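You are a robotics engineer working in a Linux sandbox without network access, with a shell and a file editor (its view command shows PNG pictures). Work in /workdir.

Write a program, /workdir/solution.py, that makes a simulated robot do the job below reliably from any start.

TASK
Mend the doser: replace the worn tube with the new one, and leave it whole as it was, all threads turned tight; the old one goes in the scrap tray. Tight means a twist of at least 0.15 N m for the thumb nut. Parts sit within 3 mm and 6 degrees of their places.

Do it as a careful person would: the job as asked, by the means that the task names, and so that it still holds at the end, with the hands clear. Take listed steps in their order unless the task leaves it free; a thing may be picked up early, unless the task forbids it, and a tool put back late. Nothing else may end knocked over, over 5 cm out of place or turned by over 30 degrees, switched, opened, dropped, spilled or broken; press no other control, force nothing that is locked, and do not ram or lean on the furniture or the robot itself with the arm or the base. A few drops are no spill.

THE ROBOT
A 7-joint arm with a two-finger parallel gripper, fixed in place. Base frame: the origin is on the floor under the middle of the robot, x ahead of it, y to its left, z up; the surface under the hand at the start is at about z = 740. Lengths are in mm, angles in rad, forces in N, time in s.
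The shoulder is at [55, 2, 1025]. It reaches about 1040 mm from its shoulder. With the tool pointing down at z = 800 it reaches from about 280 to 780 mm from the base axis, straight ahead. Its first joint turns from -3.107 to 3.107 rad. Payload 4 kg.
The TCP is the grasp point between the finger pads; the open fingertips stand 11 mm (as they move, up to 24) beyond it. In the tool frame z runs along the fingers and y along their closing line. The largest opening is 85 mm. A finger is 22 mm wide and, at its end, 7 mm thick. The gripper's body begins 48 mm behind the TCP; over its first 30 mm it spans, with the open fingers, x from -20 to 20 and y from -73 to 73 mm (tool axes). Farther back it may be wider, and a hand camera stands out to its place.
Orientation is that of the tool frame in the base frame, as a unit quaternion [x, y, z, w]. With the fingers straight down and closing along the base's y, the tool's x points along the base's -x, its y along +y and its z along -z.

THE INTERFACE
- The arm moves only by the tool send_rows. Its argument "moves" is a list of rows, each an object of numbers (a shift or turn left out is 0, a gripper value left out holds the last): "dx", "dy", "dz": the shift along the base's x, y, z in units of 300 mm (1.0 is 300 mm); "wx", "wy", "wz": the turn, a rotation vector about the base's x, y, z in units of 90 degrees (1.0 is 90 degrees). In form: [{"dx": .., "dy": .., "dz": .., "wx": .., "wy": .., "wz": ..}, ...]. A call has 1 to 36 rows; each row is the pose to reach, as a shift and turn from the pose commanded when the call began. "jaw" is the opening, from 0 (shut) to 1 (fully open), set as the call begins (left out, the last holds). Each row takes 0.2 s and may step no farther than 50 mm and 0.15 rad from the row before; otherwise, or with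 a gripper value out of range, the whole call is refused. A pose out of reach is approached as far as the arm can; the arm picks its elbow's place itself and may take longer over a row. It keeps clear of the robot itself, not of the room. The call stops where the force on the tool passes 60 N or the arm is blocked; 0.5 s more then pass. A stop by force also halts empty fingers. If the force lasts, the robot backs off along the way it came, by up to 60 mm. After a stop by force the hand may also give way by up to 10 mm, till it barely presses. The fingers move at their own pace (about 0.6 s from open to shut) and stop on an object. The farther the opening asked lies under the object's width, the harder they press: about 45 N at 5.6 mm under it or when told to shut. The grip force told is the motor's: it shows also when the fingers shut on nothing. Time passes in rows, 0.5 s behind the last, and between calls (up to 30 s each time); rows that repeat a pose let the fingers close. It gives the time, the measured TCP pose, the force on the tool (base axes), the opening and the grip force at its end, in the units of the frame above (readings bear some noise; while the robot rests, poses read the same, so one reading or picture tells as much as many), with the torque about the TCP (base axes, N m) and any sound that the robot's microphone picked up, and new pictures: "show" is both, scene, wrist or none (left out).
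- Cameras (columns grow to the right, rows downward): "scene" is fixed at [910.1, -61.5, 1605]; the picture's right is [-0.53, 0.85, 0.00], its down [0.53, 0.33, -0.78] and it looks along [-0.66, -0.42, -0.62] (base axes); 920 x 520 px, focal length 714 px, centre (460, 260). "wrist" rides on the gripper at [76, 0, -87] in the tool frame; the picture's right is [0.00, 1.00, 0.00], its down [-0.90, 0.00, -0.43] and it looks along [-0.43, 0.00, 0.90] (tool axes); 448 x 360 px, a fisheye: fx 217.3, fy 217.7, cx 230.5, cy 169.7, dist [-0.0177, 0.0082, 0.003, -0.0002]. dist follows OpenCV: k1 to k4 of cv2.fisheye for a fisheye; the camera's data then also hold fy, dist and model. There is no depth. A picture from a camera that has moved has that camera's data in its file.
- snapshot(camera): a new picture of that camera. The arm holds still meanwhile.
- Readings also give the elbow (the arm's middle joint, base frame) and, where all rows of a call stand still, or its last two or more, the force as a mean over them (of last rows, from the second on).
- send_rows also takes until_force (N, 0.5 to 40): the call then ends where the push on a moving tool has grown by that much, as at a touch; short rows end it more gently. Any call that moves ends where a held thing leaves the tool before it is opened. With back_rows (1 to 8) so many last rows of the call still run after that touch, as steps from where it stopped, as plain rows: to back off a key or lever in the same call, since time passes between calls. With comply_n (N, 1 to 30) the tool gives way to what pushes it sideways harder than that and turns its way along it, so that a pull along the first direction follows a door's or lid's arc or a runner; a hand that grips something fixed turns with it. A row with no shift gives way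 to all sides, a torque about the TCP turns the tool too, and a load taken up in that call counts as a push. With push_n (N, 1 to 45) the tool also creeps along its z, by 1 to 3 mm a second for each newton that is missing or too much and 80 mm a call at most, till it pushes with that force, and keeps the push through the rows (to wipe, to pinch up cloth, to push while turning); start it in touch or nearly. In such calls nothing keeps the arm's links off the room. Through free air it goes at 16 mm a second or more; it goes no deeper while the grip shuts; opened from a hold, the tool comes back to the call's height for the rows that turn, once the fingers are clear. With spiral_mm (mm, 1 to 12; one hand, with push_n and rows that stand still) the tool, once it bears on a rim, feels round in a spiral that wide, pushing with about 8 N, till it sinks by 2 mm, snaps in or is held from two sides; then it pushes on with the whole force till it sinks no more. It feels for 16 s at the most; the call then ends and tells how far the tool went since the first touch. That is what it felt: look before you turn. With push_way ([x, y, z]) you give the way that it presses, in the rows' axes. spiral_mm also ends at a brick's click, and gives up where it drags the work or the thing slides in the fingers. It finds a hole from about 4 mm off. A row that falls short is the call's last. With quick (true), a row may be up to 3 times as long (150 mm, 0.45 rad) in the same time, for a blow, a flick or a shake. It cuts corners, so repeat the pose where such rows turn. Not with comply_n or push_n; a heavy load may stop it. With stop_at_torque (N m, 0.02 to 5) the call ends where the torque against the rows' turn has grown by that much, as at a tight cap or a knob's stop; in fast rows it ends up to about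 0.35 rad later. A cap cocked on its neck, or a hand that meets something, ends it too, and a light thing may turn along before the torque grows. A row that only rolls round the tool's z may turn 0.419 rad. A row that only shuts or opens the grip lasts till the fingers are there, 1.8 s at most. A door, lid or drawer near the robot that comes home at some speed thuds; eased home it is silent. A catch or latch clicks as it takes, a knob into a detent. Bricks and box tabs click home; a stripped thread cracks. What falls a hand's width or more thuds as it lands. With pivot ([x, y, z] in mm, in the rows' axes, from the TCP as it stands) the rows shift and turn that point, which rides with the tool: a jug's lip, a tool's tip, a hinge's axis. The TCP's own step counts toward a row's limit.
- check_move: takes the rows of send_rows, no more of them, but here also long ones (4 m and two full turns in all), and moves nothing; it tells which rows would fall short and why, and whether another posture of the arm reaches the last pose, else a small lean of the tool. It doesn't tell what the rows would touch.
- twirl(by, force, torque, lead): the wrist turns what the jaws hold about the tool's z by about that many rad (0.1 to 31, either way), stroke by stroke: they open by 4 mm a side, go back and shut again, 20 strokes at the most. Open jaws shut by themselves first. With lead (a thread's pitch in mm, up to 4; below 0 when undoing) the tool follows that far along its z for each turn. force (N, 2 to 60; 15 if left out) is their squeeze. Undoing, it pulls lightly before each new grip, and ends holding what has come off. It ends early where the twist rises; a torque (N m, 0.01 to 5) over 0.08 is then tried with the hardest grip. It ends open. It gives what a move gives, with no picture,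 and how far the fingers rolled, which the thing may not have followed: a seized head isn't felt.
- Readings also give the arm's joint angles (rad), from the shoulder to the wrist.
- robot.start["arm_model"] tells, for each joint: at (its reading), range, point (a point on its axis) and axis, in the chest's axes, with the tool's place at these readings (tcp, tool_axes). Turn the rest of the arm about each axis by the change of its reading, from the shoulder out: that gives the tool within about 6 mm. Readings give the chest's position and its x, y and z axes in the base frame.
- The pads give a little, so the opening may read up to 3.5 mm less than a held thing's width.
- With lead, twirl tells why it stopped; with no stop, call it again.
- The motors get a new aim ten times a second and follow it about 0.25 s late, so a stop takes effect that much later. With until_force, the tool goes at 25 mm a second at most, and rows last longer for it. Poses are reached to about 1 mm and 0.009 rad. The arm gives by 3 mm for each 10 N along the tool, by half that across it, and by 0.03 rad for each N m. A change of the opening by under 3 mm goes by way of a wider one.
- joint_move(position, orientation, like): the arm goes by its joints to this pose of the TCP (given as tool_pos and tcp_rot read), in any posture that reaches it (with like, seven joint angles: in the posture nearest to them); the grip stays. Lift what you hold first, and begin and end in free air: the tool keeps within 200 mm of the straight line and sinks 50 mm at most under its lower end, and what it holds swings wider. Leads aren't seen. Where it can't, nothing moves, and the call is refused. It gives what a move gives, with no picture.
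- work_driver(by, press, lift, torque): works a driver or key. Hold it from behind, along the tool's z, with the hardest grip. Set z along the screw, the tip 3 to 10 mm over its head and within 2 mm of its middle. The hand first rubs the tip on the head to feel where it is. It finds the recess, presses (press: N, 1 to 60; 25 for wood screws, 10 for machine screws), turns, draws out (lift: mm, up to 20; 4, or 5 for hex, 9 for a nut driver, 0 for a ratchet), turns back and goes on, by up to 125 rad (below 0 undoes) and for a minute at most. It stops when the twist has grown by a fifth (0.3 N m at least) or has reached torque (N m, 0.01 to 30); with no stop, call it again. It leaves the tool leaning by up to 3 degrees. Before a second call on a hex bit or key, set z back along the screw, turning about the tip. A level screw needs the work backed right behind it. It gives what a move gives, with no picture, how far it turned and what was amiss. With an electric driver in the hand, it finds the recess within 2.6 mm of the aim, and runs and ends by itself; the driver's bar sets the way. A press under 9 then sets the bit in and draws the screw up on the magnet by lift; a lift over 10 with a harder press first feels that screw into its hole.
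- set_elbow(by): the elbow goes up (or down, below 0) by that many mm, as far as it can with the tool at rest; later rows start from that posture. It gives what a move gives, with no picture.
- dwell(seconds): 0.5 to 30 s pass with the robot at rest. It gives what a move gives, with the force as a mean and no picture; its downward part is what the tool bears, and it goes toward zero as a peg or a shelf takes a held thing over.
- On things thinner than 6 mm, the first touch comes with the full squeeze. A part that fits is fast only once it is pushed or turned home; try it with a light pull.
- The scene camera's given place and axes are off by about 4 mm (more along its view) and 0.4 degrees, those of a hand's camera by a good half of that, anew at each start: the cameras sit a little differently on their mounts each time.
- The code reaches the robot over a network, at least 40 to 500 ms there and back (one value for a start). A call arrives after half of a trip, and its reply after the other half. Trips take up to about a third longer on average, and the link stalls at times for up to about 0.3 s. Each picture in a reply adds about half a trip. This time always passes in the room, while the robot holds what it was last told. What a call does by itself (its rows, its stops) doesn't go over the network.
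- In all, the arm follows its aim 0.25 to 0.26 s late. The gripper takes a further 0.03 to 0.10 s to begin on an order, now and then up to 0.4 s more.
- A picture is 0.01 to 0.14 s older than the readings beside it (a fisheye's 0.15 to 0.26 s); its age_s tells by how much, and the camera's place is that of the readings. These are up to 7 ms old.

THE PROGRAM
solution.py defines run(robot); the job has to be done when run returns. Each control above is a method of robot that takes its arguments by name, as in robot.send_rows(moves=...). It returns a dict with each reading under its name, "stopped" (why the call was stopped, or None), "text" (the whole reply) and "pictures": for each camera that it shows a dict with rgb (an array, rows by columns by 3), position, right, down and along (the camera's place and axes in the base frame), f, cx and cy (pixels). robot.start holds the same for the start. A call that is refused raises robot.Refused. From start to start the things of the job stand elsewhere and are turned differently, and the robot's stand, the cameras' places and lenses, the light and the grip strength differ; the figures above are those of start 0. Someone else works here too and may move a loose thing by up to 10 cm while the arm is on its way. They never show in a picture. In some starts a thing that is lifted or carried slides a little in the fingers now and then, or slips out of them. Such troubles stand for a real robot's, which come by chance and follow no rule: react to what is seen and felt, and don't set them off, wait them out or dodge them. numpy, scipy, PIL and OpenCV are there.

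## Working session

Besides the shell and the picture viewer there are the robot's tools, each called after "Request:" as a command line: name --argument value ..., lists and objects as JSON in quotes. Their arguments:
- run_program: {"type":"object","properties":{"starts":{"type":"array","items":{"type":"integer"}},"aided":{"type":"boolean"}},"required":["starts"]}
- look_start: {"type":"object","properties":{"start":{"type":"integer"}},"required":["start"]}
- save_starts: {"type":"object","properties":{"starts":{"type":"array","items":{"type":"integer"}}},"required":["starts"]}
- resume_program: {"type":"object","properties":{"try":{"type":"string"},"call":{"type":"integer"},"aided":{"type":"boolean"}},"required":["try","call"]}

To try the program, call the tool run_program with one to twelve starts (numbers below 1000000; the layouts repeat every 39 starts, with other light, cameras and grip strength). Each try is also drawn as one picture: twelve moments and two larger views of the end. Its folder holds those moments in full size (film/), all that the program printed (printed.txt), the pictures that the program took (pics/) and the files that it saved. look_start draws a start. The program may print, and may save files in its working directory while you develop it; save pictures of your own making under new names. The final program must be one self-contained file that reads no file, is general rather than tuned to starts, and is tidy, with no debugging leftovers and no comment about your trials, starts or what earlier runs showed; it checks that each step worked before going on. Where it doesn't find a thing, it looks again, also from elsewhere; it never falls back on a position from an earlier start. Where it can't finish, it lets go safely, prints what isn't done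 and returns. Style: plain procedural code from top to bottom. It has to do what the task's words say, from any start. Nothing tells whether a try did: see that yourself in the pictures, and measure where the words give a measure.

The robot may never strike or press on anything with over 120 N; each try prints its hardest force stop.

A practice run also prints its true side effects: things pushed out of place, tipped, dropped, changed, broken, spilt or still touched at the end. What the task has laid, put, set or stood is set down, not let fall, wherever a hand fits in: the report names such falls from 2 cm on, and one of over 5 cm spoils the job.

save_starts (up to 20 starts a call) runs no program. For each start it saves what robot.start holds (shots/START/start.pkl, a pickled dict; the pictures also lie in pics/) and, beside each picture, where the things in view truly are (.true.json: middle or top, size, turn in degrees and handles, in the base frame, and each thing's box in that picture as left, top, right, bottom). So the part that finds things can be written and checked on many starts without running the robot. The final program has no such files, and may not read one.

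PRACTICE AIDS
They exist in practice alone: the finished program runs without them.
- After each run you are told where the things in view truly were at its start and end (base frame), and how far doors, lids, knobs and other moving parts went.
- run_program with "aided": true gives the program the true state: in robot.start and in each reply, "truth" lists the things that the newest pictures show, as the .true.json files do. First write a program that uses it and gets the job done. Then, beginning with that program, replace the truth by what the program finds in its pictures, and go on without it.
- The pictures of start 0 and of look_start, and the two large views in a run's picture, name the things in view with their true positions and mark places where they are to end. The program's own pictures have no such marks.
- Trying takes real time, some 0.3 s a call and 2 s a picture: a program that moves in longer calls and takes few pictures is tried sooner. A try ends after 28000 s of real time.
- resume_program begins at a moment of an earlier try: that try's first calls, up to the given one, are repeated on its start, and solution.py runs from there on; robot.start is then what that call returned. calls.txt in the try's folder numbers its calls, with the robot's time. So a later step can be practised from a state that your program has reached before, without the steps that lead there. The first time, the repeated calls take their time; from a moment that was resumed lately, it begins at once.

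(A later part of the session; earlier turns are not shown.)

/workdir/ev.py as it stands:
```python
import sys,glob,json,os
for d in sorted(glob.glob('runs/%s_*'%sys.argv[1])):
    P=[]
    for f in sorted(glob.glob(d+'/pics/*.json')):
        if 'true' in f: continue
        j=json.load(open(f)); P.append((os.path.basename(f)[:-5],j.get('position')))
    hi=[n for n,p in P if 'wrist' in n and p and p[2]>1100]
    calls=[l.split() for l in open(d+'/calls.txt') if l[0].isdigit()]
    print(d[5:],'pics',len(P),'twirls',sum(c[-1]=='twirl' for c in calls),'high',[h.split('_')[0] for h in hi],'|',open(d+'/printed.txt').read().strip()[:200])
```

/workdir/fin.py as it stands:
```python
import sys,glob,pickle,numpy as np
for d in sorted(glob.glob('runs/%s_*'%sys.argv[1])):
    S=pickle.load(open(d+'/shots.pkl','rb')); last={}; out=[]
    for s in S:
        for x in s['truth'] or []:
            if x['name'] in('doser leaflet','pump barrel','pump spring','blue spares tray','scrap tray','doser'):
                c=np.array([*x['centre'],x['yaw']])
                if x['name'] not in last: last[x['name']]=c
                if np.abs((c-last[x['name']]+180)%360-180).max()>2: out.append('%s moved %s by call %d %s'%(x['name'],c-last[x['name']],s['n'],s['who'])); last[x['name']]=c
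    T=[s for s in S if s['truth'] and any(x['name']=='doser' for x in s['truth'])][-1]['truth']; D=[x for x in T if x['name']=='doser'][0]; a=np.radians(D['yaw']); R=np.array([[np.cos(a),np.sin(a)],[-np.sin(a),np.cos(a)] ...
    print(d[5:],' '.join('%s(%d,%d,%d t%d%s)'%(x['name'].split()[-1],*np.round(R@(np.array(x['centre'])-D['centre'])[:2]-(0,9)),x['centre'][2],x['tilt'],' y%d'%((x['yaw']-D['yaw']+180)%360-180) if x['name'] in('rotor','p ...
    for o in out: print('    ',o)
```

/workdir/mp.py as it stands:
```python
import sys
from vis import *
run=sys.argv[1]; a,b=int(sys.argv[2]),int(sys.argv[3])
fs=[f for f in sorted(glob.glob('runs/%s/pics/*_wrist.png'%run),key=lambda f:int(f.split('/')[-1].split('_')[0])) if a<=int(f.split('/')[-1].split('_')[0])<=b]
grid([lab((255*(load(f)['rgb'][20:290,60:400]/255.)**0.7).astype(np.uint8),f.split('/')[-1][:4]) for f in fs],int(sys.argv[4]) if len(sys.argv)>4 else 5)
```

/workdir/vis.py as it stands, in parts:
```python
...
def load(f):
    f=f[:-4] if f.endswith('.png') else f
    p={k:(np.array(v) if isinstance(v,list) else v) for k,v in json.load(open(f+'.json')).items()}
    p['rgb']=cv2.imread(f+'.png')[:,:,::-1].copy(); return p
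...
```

Request:
run_program --starts '[666,713,773,787,831,875,924,954,609,624,669,715]'

```text
start 666: the program ran to its end; ended at 1199 s after 240 calls; force stops 0; side effects: none; picture: runs/034_start666/film.png
truly, at the start (base frame, mm): doser middle [119.0, -517.0, 784.0], turned -133.0 degrees; new tube middle [-97.0, -619.0, 754.0], turned -167.0 degrees; rotor middle [126.0, -523.0, 800.0], turned -133.0 degrees; pump cover middle [126.0, -523.0, 826.0], turned -133.0 degrees; roller middle [140.0, -508.0, 802.0], turned -133.0 degrees; roller middle [111.0, -539.0, 802.0], turned -133.0 degrees; thumb nut middle [167.0, -480.0, 827.0], turned -133.0 degrees; thumb nut middle [85.0, -567.0, 827.0], turned -133.0 degrees; worn tube middle [113.0, -512.0, 800.0], turned -133.0 degrees; scrap top [391.0, -660.0, 744.0], turned 177.0 degrees; pump barrel middle [50.0, -310.0, 791.0], turned -173.0 degrees
truly, at the end (base frame, mm): doser middle [119.0, -517.0, 784.0], turned -134.0 degrees; new tube middle [113.0, -512.0, 800.0], turned -134.0 degrees; rotor middle [125.0, -524.0, 800.0], turned -132.0 degrees; pump cover middle [126.0, -523.0, 826.0], turned -134.0 degrees; roller middle [139.0, -509.0, 802.0], turned -131.0 degrees; roller middle [112.0, -539.0, 802.0], turned -133.0 degrees; thumb nut middle [167.0, -480.0, 827.0], turned -142.0 degrees; thumb nut middle [84.0, -567.0, 827.0], turned -148.0 degrees; worn tube middle [391.0, -660.0, 754.0], turned 177.0 degrees; scrap top [391.0, -660.0, 744.0], turned 177.0 degrees; pump barrel middle [50.0, -310.0, 791.0], turned -173.0 degrees; scrap tray middle [391.0, -660.0, 752.0], turned 177.0 degrees; blue spares tray middle [-97.0, -618.0, 744.0], turned -167.0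 degrees; pump spring middle [-150.0, -350.0, 758.0], turned -168.0 degrees

start 713: the program ran to its end; ended at 1207 s after 253 calls; force stops 0; side effects: none; picture: runs/034_start713/film.png
truly, at the start (base frame, mm): doser middle [653.0, -74.0, 784.0], turned -28.0 degrees; new tube middle [649.0, -316.0, 754.0], turned 154.0 degrees; rotor middle [657.0, -66.0, 800.0], turned -28.0 degrees; pump cover middle [657.0, -66.0, 826.0], turned -28.0 degrees; roller middle [638.0, -56.0, 802.0], turned -28.0 degrees; roller middle [675.0, -76.0, 802.0], turned -28.0 degrees; thumb nut middle [604.0, -38.0, 827.0], turned -28.0 degrees; thumb nut middle [710.0, -95.0, 827.0], turned -28.0 degrees; worn tube middle [649.0, -81.0, 800.0], turned -28.0 degrees; scrap top [672.0, 172.0, 744.0], turned -85.0 degrees; pump barrel middle [310.0, -150.0, 791.0], turned -83.0 degrees; scrap tray middle [672.0, 172.0, 752.0], turned -85.0 degrees
truly, at the end (base frame, mm): doser middle [653.0, -75.0, 784.0], turned -28.0 degrees; new tube middle [649.0, -81.0, 800.0], turned -28.0 degrees; rotor middle [657.0, -66.0, 800.0], turned -29.0 degrees; pump cover middle [657.0, -67.0, 826.0], turned -29.0 degrees; roller middle [639.0, -56.0, 802.0], turned -25.0 degrees; roller middle [675.0, -76.0, 802.0], turned -32.0 degrees; thumb nut middle [604.0, -38.0, 827.0], turned -40.0 degrees; thumb nut middle [710.0, -95.0, 827.0], turned -41.0 degrees; worn tube middle [672.0, 172.0, 754.0], turned 94.0 degrees; scrap top [672.0, 172.0, 744.0], turned -85.0 degrees; doser leaflet middle [900.0, -50.0, 873.0], turned -90.0 degrees; scrap tray middle [672.0, 172.0, 752.0], turned -85.0 degrees; pump barrel middle [310.0, -150.0, 791.0], turned -83.0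 degrees; blue spares tray middle [661.0, -309.0, 744.0], turned -68.0 degrees

start 773: the program ran to its end; ended at 1663 s after 260 calls; force stops 0; side effects: none; picture: runs/034_start773/film.png
truly, at the start (base frame, mm): doser middle [468.0, 469.0, 784.0], turned -175.0 degrees; new tube middle [490.0, 731.0, 750.0], turned 33.0 degrees; rotor middle [469.0, 460.0, 800.0], turned -175.0 degrees; pump cover middle [469.0, 460.0, 826.0], turned -175.0 degrees; roller middle [490.0, 462.0, 802.0], turned -175.0 degrees; roller middle [448.0, 458.0, 802.0], turned -175.0 degrees; thumb nut middle [528.0, 466.0, 827.0], turned -175.0 degrees; thumb nut middle [409.0, 455.0, 827.0], turned -175.0 degrees; worn tube middle [467.0, 477.0, 800.0], turned -175.0 degrees; scrap top [648.0, 319.0, 744.0], turned 123.0 degrees; doser leaflet middle [283.0, 283.0, 873.0], turned 135.0 degrees; scrap tray middle [648.0, 319.0, 752.0], turned 123.0 degrees; teal t-shirt middle [778.0, 96.0, 784.0], its own corners (two of the hem, then the upper outer ends) [[839.0, 168.0, 743.0], [784.0, 76.0, 742.0], [744.0, 244.0, 752.0], [869.0, 103.0, 741.0]], the middle of its top edge [678.0, 41.0, 745.0], 12% lying open
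truly, at the end (base frame, mm): doser middle [468.0, 470.0, 784.0], turned -175.0 degrees; new tube middle [467.0, 477.0, 800.0], turned -175.0 degrees; rotor middle [469.0, 461.0, 800.0], turned -174.0 degrees; pump cover middle [469.0, 461.0, 826.0], turned -175.0 degrees; roller middle [489.0, 463.0, 802.0], turned -174.0 degrees; roller middle [448.0, 459.0, 802.0], turned -172.0 degrees; thumb nut middle [529.0, 466.0, 827.0], turned -164.0 degrees; thumb nut middle [410.0, 455.0, 827.0], turned 169.0 degrees; worn tube middle [647.0, 319.0, 754.0], turned 123.0 degrees; scrap top [648.0, 319.0, 744.0], turned 123.0 degrees; scrap tray middle [648.0, 319.0, 752.0], turned 123.0 degrees; doser leaflet middle [283.0, 283.0, 873.0], turned 135.0 degrees; pump barrel middle [629.0, 771.0, 791.0], turned 142.0 degrees; blue spares tray middle [320.0, 657.0, 744.0], turned 145.0 degrees

start 787: the program ran to its end; ended at 1243 s after 266 calls; force stops 0; side effects: none; picture: runs/034_start787/film.png
truly, at the start (base frame, mm): doser middle [52.0, -614.0, 784.0], turned 170.0 degrees; new tube middle [-186.0, -642.0, 754.0], turned 145.0 degrees; rotor middle [51.0, -623.0, 800.0], turned 170.0 degrees; pump cover middle [51.0, -623.0, 826.0], turned 170.0 degrees; roller middle [71.0, -626.0, 802.0], turned 170.0 degrees; roller middle [30.0, -619.0, 802.0], turned 170.0 degrees; thumb nut middle [110.0, -633.0, 827.0], turned 170.0 degrees; thumb nut middle [-8.0, -612.0, 827.0], turned 170.0 degrees; worn tube middle [54.0, -606.0, 800.0], turned 170.0 degrees; scrap top [292.0, -646.0, 744.0], turned 177.0 degrees; pump barrel middle [-50.0, -360.0, 791.0], turned -173.0 degrees; pump spring middle [-250.0, -400.0, 758.0], turned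 -168.0 degrees
truly, at the end (base frame, mm): doser middle [52.0, -615.0, 784.0], turned 170.0 degrees; new tube middle [53.0, -607.0, 800.0], turned 170.0 degrees; rotor middle [50.0, -623.0, 800.0], turned 171.0 degrees; pump cover middle [51.0, -624.0, 826.0], turned 170.0 degrees; roller middle [71.0, -626.0, 802.0], turned 129.0 degrees; roller middle [30.0, -620.0, 802.0], turned 72.0 degrees; thumb nut middle [110.0, -634.0, 827.0], turned 153.0 degrees; thumb nut middle [-8.0, -613.0, 827.0], turned 170.0 degrees; worn tube middle [293.0, -647.0, 754.0], turned 177.0 degrees; scrap top [292.0, -646.0, 744.0], turned 177.0 degrees; scrap tray middle [292.0, -646.0, 752.0], turned 177.0 degrees; doser leaflet middle [50.0, -950.0, 873.0], turned -180.0 degrees; pump barrel middle [-50.0, -360.0, 791.0], turned -173.0 degrees; blue spares tray middle [-185.0, -641.0, 744.0], turned 145.0 degrees

start 831: the program ran to its end; ended at 1264 s after 276 calls; force stops 0; side effects: none; picture: runs/034_start831/film.png
truly, at the start (base frame, mm): doser middle [115.0, -544.0, 784.0], turned -165.0 degrees; new tube middle [-159.0, -703.0, 754.0], turned 175.0 degrees; rotor middle [118.0, -553.0, 800.0], turned -165.0 degrees; pump cover middle [118.0, -553.0, 826.0], turned -165.0 degrees; roller middle [138.0, -547.0, 802.0], turned -165.0 degrees; roller middle [97.0, -559.0, 802.0], turned -165.0 degrees; thumb nut middle [176.0, -537.0, 827.0], turned -165.0 degrees; thumb nut middle [60.0, -569.0, 827.0], turned -165.0 degrees; worn tube middle [113.0, -536.0, 800.0], turned -165.0 degrees; scrap top [185.0, -756.0, 744.0], turned -176.0 degrees; pump barrel middle [0.0, -410.0, 791.0], turned -173.0 degrees; scrap tray middle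 [185.0, -756.0, 752.0], turned -176.0 degrees
truly, at the end (base frame, mm): doser middle [116.0, -545.0, 784.0], turned -165.0 degrees; new tube middle [114.0, -537.0, 800.0], turned -165.0 degrees; rotor middle [118.0, -554.0, 800.0], turned -164.0 degrees; pump cover middle [119.0, -554.0, 826.0], turned -164.0 degrees; roller middle [138.0, -548.0, 802.0], turned -148.0 degrees; roller middle [98.0, -559.0, 802.0], turned -164.0 degrees; thumb nut middle [176.0, -538.0, 827.0], turned -167.0 degrees; thumb nut middle [60.0, -569.0, 827.0], turned -173.0 degrees; worn tube middle [183.0, -756.0, 754.0], turned -176.0 degrees; scrap top [185.0, -756.0, 744.0], turned -176.0 degrees; pump barrel middle [0.0, -410.0, 791.0], turned -173.0 degrees; scrap tray middle [185.0, -756.0, 752.0], turned -176.0 degrees

start 875: the program ran to its end; ended at 1163 s after 231 calls; force stops 0; side effects: none; picture: runs/034_start875/film.png
truly, at the start (base frame, mm): doser middle [183.0, -602.0, 784.0], turned 154.0 degrees; new tube middle [293.0, -827.0, 750.0], turned -148.0 degrees; rotor middle [179.0, -610.0, 800.0], turned 154.0 degrees; pump cover middle [179.0, -610.0, 826.0], turned 154.0 degrees; roller middle [198.0, -620.0, 802.0], turned 154.0 degrees; roller middle [160.0, -601.0, 802.0], turned 154.0 degrees; thumb nut middle [232.0, -637.0, 827.0], turned 154.0 degrees; thumb nut middle [125.0, -584.0, 827.0], turned 154.0 degrees; worn tube middle [186.0, -595.0, 800.0], turned 154.0 degrees; scrap top [419.0, -547.0, 744.0], turned -155.0 degrees; pump barrel middle [7.0, -573.0, 791.0], turned -128.0 degrees; scrap tray middle [419.0, -547.0, 752.0], turned -155.0 degrees
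truly, at the end (base frame, mm): doser middle [183.0, -603.0, 784.0], turned 154.0 degrees; new tube middle [186.0, -595.0, 800.0], turned 154.0 degrees; rotor middle [179.0, -611.0, 800.0], turned 152.0 degrees; pump cover middle [180.0, -610.0, 826.0], turned 154.0 degrees; roller middle [197.0, -620.0, 802.0], turned 150.0 degrees; roller middle [161.0, -601.0, 802.0], turned 131.0 degrees; thumb nut middle [233.0, -637.0, 827.0], turned 156.0 degrees; thumb nut middle [125.0, -584.0, 827.0], turned 150.0 degrees; worn tube middle [421.0, -549.0, 754.0], turned -155.0 degrees; scrap top [419.0, -547.0, 744.0], turned -155.0 degrees; pump barrel middle [7.0, -573.0, 791.0], turned -128.0 degrees; scrap tray middle [419.0, -547.0, 752.0], turned -155.0 degrees; blue spares tray middle [115.0, -902.0, 744.0], turned -120.0 degrees; doser leaflet middle [505.0, -919.0, 873.0], turned -134.0 degrees

start 924: the program ran to its end; ended at 1175 s after 252 calls; force stops 0; side effects: none; picture: runs/034_start924/film.png
truly, at the start (base frame, mm): doser middle [133.0, -586.0, 784.0], turned -160.0 degrees; new tube middle [-153.0, -664.0, 754.0], turned -179.0 degrees; rotor middle [136.0, -595.0, 800.0], turned -160.0 degrees; pump cover middle [136.0, -595.0, 826.0], turned -160.0 degrees; roller middle [155.0, -588.0, 802.0], turned -160.0 degrees; roller middle [116.0, -602.0, 802.0], turned -160.0 degrees; thumb nut middle [192.0, -575.0, 827.0], turned -160.0 degrees; thumb nut middle [79.0, -615.0, 827.0], turned -160.0 degrees; worn tube middle [130.0, -579.0, 800.0], turned -160.0 degrees; scrap top [340.0, -701.0, 744.0], turned -177.0 degrees
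truly, at the end (base frame, mm): doser middle [133.0, -587.0, 784.0], turned -161.0 degrees; new tube middle [130.0, -579.0, 800.0], turned -161.0 degrees; rotor middle [136.0, -596.0, 800.0], turned -157.0 degrees; pump cover middle [136.0, -596.0, 826.0], turned -161.0 degrees; roller middle [155.0, -588.0, 802.0], turned -159.0 degrees; roller middle [117.0, -603.0, 802.0], turned -157.0 degrees; thumb nut middle [192.0, -576.0, 827.0], turned -165.0 degrees; thumb nut middle [79.0, -616.0, 827.0], turned -146.0 degrees; worn tube middle [338.0, -701.0, 754.0], turned -178.0 degrees; scrap top [340.0, -701.0, 744.0], turned -177.0 degrees; scrap tray middle [340.0, -701.0, 752.0], turned -177.0 degrees; pump barrel middle [0.0, -360.0, 791.0], turned -173.0 degrees; doser leaflet middle [169.0, -957.0, 873.0], turned 179.0 degrees

start 954: the program ran to its end; ended at 1264 s after 278 calls; force stops 0; side effects: none; picture: runs/034_start954/film.png
truly, at the start (base frame, mm): doser middle [389.0, -441.0, 784.0], turned -162.0 degrees; new tube middle [485.0, -631.0, 750.0], turned -154.0 degrees; rotor middle [392.0, -450.0, 800.0], turned -162.0 degrees; pump cover middle [392.0, -450.0, 826.0], turned -162.0 degrees; roller middle [412.0, -443.0, 802.0], turned -162.0 degrees; roller middle [372.0, -456.0, 802.0], turned -162.0 degrees; thumb nut middle [449.0, -431.0, 827.0], turned -162.0 degrees; thumb nut middle [335.0, -468.0, 827.0], turned -162.0 degrees; worn tube middle [387.0, -433.0, 800.0], turned -162.0 degrees; scrap top [658.0, -339.0, 744.0], turned -139.0 degrees; pump barrel middle [219.0, -361.0, 791.0], turned -128.0 degrees; pump spring middle [106.0, -530.0, 758.0], turned -123.0 degrees
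truly, at the end (base frame, mm): doser middle [390.0, -442.0, 784.0], turned -162.0 degrees; new tube middle [388.0, -434.0, 800.0], turned -162.0 degrees; rotor middle [393.0, -450.0, 800.0], turned -162.0 degrees; pump cover middle [392.0, -451.0, 826.0], turned -162.0 degrees; roller middle [412.0, -444.0, 802.0], turned -163.0 degrees; roller middle [373.0, -457.0, 802.0], turned -178.0 degrees; thumb nut middle [450.0, -432.0, 827.0], turned -170.0 degrees; thumb nut middle [336.0, -469.0, 827.0], turned -162.0 degrees; worn tube middle [661.0, -341.0, 754.0], turned -138.0 degrees; scrap top [658.0, -339.0, 744.0], turned -139.0 degrees; pump barrel middle [219.0, -361.0, 791.0], turned -128.0 degrees; scrap tray middle [658.0, -339.0, 752.0], turned -139.0 degrees; blue spares tray middle [335.0, -662.0, 744.0], turned -133.0 degrees; doser leaflet middle [721.0, -694.0, 873.0], turned -133.0 degrees

start 609: the program ran to its end; ended at 1234 s after 230 calls; force stops 0; side effects: none; picture: runs/034_start609/film.png
truly, at the start (base frame, mm): doser middle [33.0, -632.0, 784.0], turned 153.0 degrees; new tube middle [-223.0, -580.0, 754.0], turned 97.0 degrees; rotor middle [29.0, -640.0, 800.0], turned 153.0 degrees; pump cover middle [29.0, -640.0, 826.0], turned 153.0 degrees; roller middle [47.0, -650.0, 802.0], turned 153.0 degrees; roller middle [10.0, -631.0, 802.0], turned 153.0 degrees; thumb nut middle [82.0, -667.0, 827.0], turned 153.0 degrees; thumb nut middle [-25.0, -613.0, 827.0], turned 153.0 degrees; worn tube middle [36.0, -625.0, 800.0], turned 153.0 degrees; scrap top [227.0, -644.0, 744.0], turned -178.0 degrees; pump barrel middle [-100.0, -310.0, 791.0], turned -173.0 degrees; pump spring middle [-300.0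, -350.0, 758.0], turned -168.0 degrees; blue spares tray middle [-223.0, -585.0, 744.0], turned 168.0 degrees
truly, at the end (base frame, mm): doser middle [33.0, -632.0, 784.0], turned 153.0 degrees; new tube middle [36.0, -625.0, 800.0], turned 153.0 degrees; rotor middle [28.0, -640.0, 800.0], turned 153.0 degrees; pump cover middle [28.0, -640.0, 826.0], turned 154.0 degrees; roller middle [46.0, -650.0, 802.0], turned 151.0 degrees; roller middle [10.0, -631.0, 802.0], turned 154.0 degrees; thumb nut middle [82.0, -667.0, 827.0], turned 155.0 degrees; thumb nut middle [-25.0, -613.0, 827.0], turned 141.0 degrees; worn tube middle [228.0, -645.0, 754.0], turned -178.0 degrees; scrap top [227.0, -644.0, 744.0], turned -178.0 degrees; scrap tray middle [227.0, -644.0, 752.0], turned -178.0 degrees; doser leaflet middle [11.0, -911.0, 873.0], turned -180.0 degrees; blue spares tray middle [-223.0, -585.0, 744.0], turned 168.0 degrees

start 624: the program ran to its end; ended at 1168 s after 232 calls; force stops 0; side effects: none; picture: runs/034_start624/film.png
truly, at the start (base frame, mm): doser middle [59.0, -646.0, 784.0], turned 153.0 degrees; new tube middle [-149.0, -622.0, 754.0], turned -167.0 degrees; rotor middle [55.0, -654.0, 800.0], turned 153.0 degrees; pump cover middle [55.0, -654.0, 826.0], turned 153.0 degrees; roller middle [74.0, -663.0, 802.0], turned 153.0 degrees; roller middle [36.0, -644.0, 802.0], turned 153.0 degrees; thumb nut middle [108.0, -681.0, 827.0], turned 153.0 degrees; thumb nut middle [2.0, -626.0, 827.0], turned 153.0 degrees; worn tube middle [63.0, -638.0, 800.0], turned 153.0 degrees; scrap top [351.0, -653.0, 744.0], turned 178.0 degrees; pump barrel middle [0.0, -310.0, 791.0], turned -173.0 degrees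; pump spring middle [-200.0, -350.0, 758.0], turned -168.0 degrees; blue spares tray middle [-149.0, -621.0, 744.0], turned -167.0 degrees
truly, at the end (base frame, mm): doser middle [59.0, -646.0, 784.0], turned 153.0 degrees; new tube middle [62.0, -639.0, 800.0], turned 153.0 degrees; rotor middle [54.0, -654.0, 800.0], turned 152.0 degrees; pump cover middle [55.0, -654.0, 826.0], turned 153.0 degrees; roller middle [72.0, -664.0, 802.0], turned 149.0 degrees; roller middle [36.0, -644.0, 802.0], turned 149.0 degrees; thumb nut middle [108.0, -681.0, 827.0], turned 157.0 degrees; thumb nut middle [1.0, -627.0, 827.0], turned 143.0 degrees; worn tube middle [350.0, -655.0, 754.0], turned 178.0 degrees; scrap top [351.0, -653.0, 744.0], turned 178.0 degrees; doser leaflet middle [128.0, -900.0, 873.0], turned -177.0 degrees; scrap tray middle [351.0, -653.0, 752.0], turned 178.0 degrees; blue spares tray middle [-149.0, -621.0, 744.0], turned -167.0 degrees

start 669: the program ran to its end; ended at 1189 s after 243 calls; force stops 0; side effects: none; picture: runs/034_start669/film.png
truly, at the start (base frame, mm): doser middle [59.0, -515.0, 784.0], turned 144.0 degrees; new tube middle [-185.0, -586.0, 754.0], turned -174.0 degrees; rotor middle [54.0, -522.0, 800.0], turned 144.0 degrees; pump cover middle [54.0, -522.0, 826.0], turned 144.0 degrees; roller middle [71.0, -534.0, 802.0], turned 144.0 degrees; roller middle [37.0, -510.0, 802.0], turned 144.0 degrees; thumb nut middle [102.0, -557.0, 827.0], turned 144.0 degrees; thumb nut middle [5.0, -487.0, 827.0], turned 144.0 degrees; worn tube middle [64.0, -508.0, 800.0], turned 144.0 degrees; scrap top [279.0, -608.0, 744.0], turned -165.0 degrees; pump barrel middle [-50.0, -310.0,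 791.0], turned -173.0 degrees; pump spring middle [-250.0, -350.0, 758.0], turned -168.0 degrees; blue spares tray middle [-180.0, -596.0, 744.0], turned -152.0 degrees
truly, at the end (base frame, mm): doser middle [59.0, -515.0, 784.0], turned 144.0 degrees; new tube middle [63.0, -509.0, 800.0], turned 144.0 degrees; rotor middle [53.0, -523.0, 800.0], turned 145.0 degrees; pump cover middle [54.0, -522.0, 826.0], turned 145.0 degrees; roller middle [70.0, -534.0, 802.0], turned 144.0 degrees; roller middle [36.0, -511.0, 802.0], turned 145.0 degrees; thumb nut middle [102.0, -558.0, 827.0], turned 156.0 degrees; thumb nut middle [5.0, -488.0, 827.0], turned 141.0 degrees; worn tube middle [279.0, -608.0, 754.0], turned -165.0 degrees; scrap top [279.0, -608.0, 744.0], turned -165.0 degrees; scrap tray middle [279.0, -608.0, 752.0], turned -165.0 degrees; pump barrel middle [-50.0, -310.0, 791.0], turned -173.0 degrees; doser leaflet middle [58.0, -901.0, 873.0], turned 179.0 degrees; blue spares tray middle [-180.0, -596.0, 744.0], turned -152.0 degrees

start 715: the program ran to its end; ended at 1234 s after 244 calls; force stops 0; side effects: none; picture: runs/034_start715/film.png
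truly, at the start (base frame, mm): doser middle [138.0, -519.0, 784.0], turned -163.0 degrees; new tube middle [-129.0, -688.0, 754.0], turned 179.0 degrees; rotor middle [141.0, -527.0, 800.0], turned -163.0 degrees; pump cover middle [141.0, -527.0, 826.0], turned -163.0 degrees; roller middle [161.0, -521.0, 802.0], turned -163.0 degrees; roller middle [121.0, -533.0, 802.0], turned -163.0 degrees; thumb nut middle [198.0, -510.0, 827.0], turned -163.0 degrees; thumb nut middle [83.0, -544.0, 827.0], turned -163.0 degrees; worn tube middle [136.0, -511.0, 800.0], turned -163.0 degrees; scrap top [196.0, -745.0, 744.0], turned 25.0 degrees; pump barrel middle [0.0, -410.0, 791.0], turned -173.0 degrees
truly, at the end (base frame, mm): doser middle [139.0, -519.0, 784.0], turned -163.0 degrees; new tube middle [137.0, -511.0, 800.0], turned -163.0 degrees; rotor middle [141.0, -527.0, 800.0], turned -164.0 degrees; pump cover middle [142.0, -528.0, 826.0], turned -163.0 degrees; roller middle [161.0, -522.0, 802.0], turned -166.0 degrees; roller middle [121.0, -533.0, 802.0], turned 126.0 degrees; thumb nut middle [199.0, -510.0, 827.0], turned -162.0 degrees; thumb nut middle [84.0, -545.0, 827.0], turned -179.0 degrees; worn tube middle [194.0, -746.0, 754.0], turned -156.0 degrees; scrap top [196.0, -745.0, 744.0], turned 25.0 degrees; pump barrel middle [0.0, -410.0, 791.0], turned -173.0 degrees; scrap tray middle [196.0, -745.0, 752.0], turned 25.0 degrees
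```

```bash
cd /workdir; python3 ev.py 034; sed -n '205,260p' runs/034_start773/calls.txt | awk '{printf "%s:%s:%s  ", $1,$2,$4}'; echo; for r in 020 021 030 032; do python3 fin.py $r 2>/dev/null | grep -o "rotor([^)]*)" | awk '{printf "%s ", $3}'; done
```

```text
034_start609 pics 62 twirls 12 high ['000', '007', '010', '013'] | 
034_start624 pics 62 twirls 12 high ['000', '007', '010', '012'] | 
034_start666 pics 66 twirls 12 high ['000', '007', '010', '012', '026', '028', '031'] | 
034_start669 pics 66 twirls 12 high ['000', '007', '010', '012', '027', '030', '032'] | 
034_start713 pics 66 twirls 12 high ['000', '009', '012', '014'] | 
034_start715 pics 67 twirls 12 high ['000', '007', '010', '012', '027', '030', '032'] | 
034_start773 pics 67 twirls 18 high ['008', '011', '013'] | 
034_start787 pics 74 twirls 12 high ['000', '007', '010', '012', '164', '166', '169'] | 
034_start831 pics 73 twirls 12 high ['000', '007', '010', '012', '095', '097', '099'] | 
034_start875 pics 62 twirls 12 high ['000', '007', '010', '012'] | 
034_start924 pics 66 twirls 12 high ['000', '008', '011', '013'] | 
034_start954 pics 69 twirls 12 high ['000', '007', '010', '012'] | 
205:855.6:send_rows  206:916.9:twirl  207:976.6:twirl  208:1028.3:twirl  209:1029.7:send_rows  210:1031.4:send_rows  211:1032.6:send_rows  212:1034.1:send_rows  213:1034.4:snapshot  214:1035.7:send_rows  215:1039.8:send_rows  216:1040.1:snapshot  217:1042.0:send_rows  218:1045.3:send_rows  219:1046.5:send_rows  220:1046.8:snapshot  221:1048.9:send_rows  222:1053.1:send_rows  223:1053.5:snapshot  224:1055.0:send_rows  225:1057.5:send_rows  226:1059.3:send_rows  227:1067.3:send_rows  228:1127.4:twirl  229:1186.7:twirl  230:1239.2:twirl  231:1240.6:send_rows  232:1241.8:send_rows  233:1243.1:send_rows  234:1244.5:send_rows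  235:1244.8:snapshot  236:1246.2:send_rows  237:1249.2:send_rows  238:1249.5:snapshot  239:1251.5:send_rows  240:1254.8:send_rows  241:1256.0:send_rows  242:1325.8:twirl  243:1395.3:twirl  244:1462.5:twirl  245:1462.8:snapshot  246:1464.9:send_rows  247:1468.3:send_rows  248:1468.7:snapshot  249:1470.2:send_rows  250:1473.3:send_rows  251:1481.3:send_rows  252:1541.7:twirl  253:1600.7:twirl  254:1653.7:twirl  255:1654.9:send_rows  256:1656.5:send_rows  257:1657.7:send_rows  258:1659.1:send_rows  259:1659.5:snapshot  260:1662.6:send_rows  
y-1) y0) y0) y1) y-1) y0) y-3) y6) y0) y0) y1) y0) y0) y-1) y-1) y4) y0) y-2) y0) y-4) y0) y1) y-1) y-1) y-1) y-2) y1) y1) y1) y3) y-2) y0) y1) y0) 
```

```bash
cd /workdir && cat > ry.py <<'E'
import glob,pickle,sys,numpy as np
for d in sorted(sum((glob.glob('runs/%s_*'%r) for r in sys.argv[1:]),[])):
    try: S=pickle.load(open(d+'/shots.pkl','rb'))
    except Exception: continue
    out=[];last=0
    for s in S:
        T={x['name']:x for x in s['truth'] or []}
        if 'rotor' in T and 'doser' in T:
            y=round((T['rotor']['yaw']-T['doser']['yaw']+180)%360-180)
            if abs(y-last)>=2: out.append('%d[%s]:%d'%(s['n'],(s['st']['held'] or '-')[:8],y)); last=y
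    print(d[5:],' '.join(out),'END',y if S else None)
E
python3 ry.py 020 021 030 032; python3 mp.py 034_start773 213 259 4
```

```text
020_start300 133[first ro]:-3 158[second r]:-1 END -1
020_start301  END 0
020_start302  END 0
020_start304  END 1
020_start307 104[first ro]:2 174[-]:0 END -1
020_start308  END 0
020_start312 134[first ro]:-2 201[second r]:0 333[-]:-3 END -3
020_start313 799[-]:6 END 6
021_start303 155[first ro]:-2 325[first ro]:0 END 0
021_start311 244[-]:3 259[-]:0 END 0
021_start314  END 1
021_start315  END 0
021_start318 338[second r]:3 517[-]:1 END 0
021_start319 180[second r]:-2 489[-]:1 544[second r]:-11 547[second r]:-8 582[-]:0 END -1
021_start320  END -1
021_start321 129[second r]:4 END 4
030_start394 112[second r]:2 171[-]:-1 END 0
030_start398 96[second r]:-2 END -2
030_start402 88[first ro]:-5 104[second r]:-2 217[-]:0 END 0
030_start403 91[first ro]:-3 END -4
030_start407  END 0
030_start410 160[-]:2 209[-]:0 END 1
030_start413 96[second r]:-2 END -1
030_start422 96[second r]:-5 99[second r]:-3 188[-]:-1 END -1
030_start423 99[second r]:2 190[-]:-1 END -1
030_start428 96[first ro]:3 99[first ro]:1 186[-]:-2 END -2
030_start449 166[-]:2 END 1
030_start462  END 1
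032_start473  END 1
032_start488 96[second r]:2 157[-]:-4 173[-]:2 END 3
032_start501 100[second r]:2 174[-]:-1 END -2
032_start504 81[first ro]:2 183[-]:-1 236[-]:1 END 0
032_start527 96[second r]:2 159[-]:-4 178[-]:1 END 1
032_start540  END 0
```

View /workdir/v/a.png

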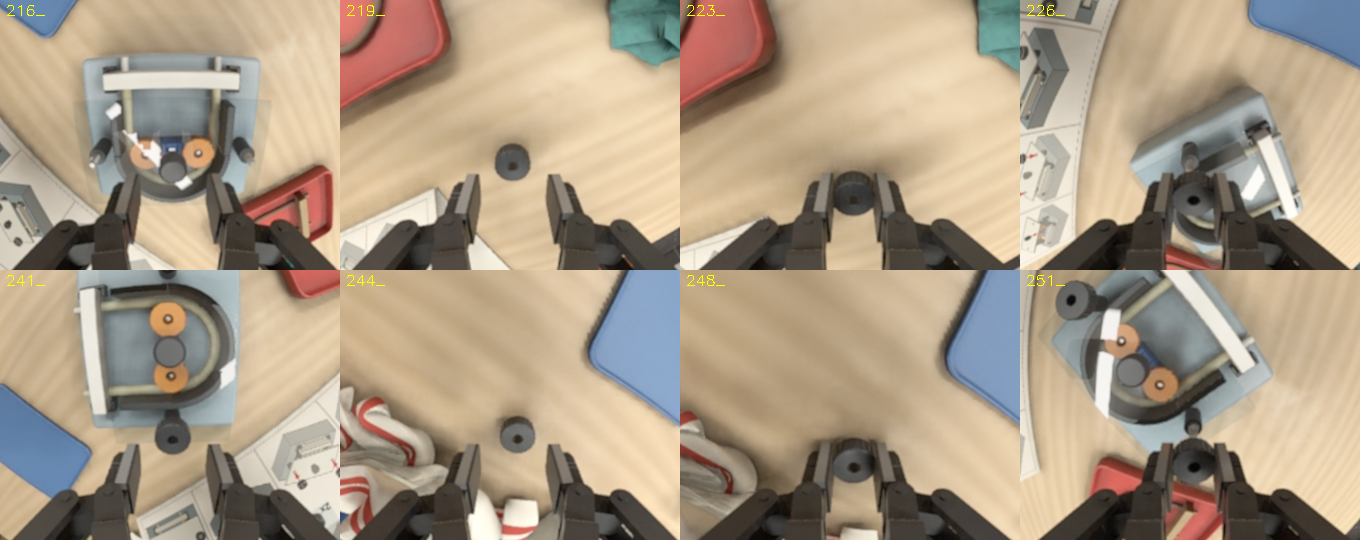

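```bash
cd /workdir && python3 mp.py 034_start773 252 400 3; ls runs/034_start773/pics | grep png | tail -7
```

```text
248_wrist.png
251_wrist.png
265_wrist.png
269_wrist.png
278_wrist.png
281_wrist.png
294_wrist.png
```

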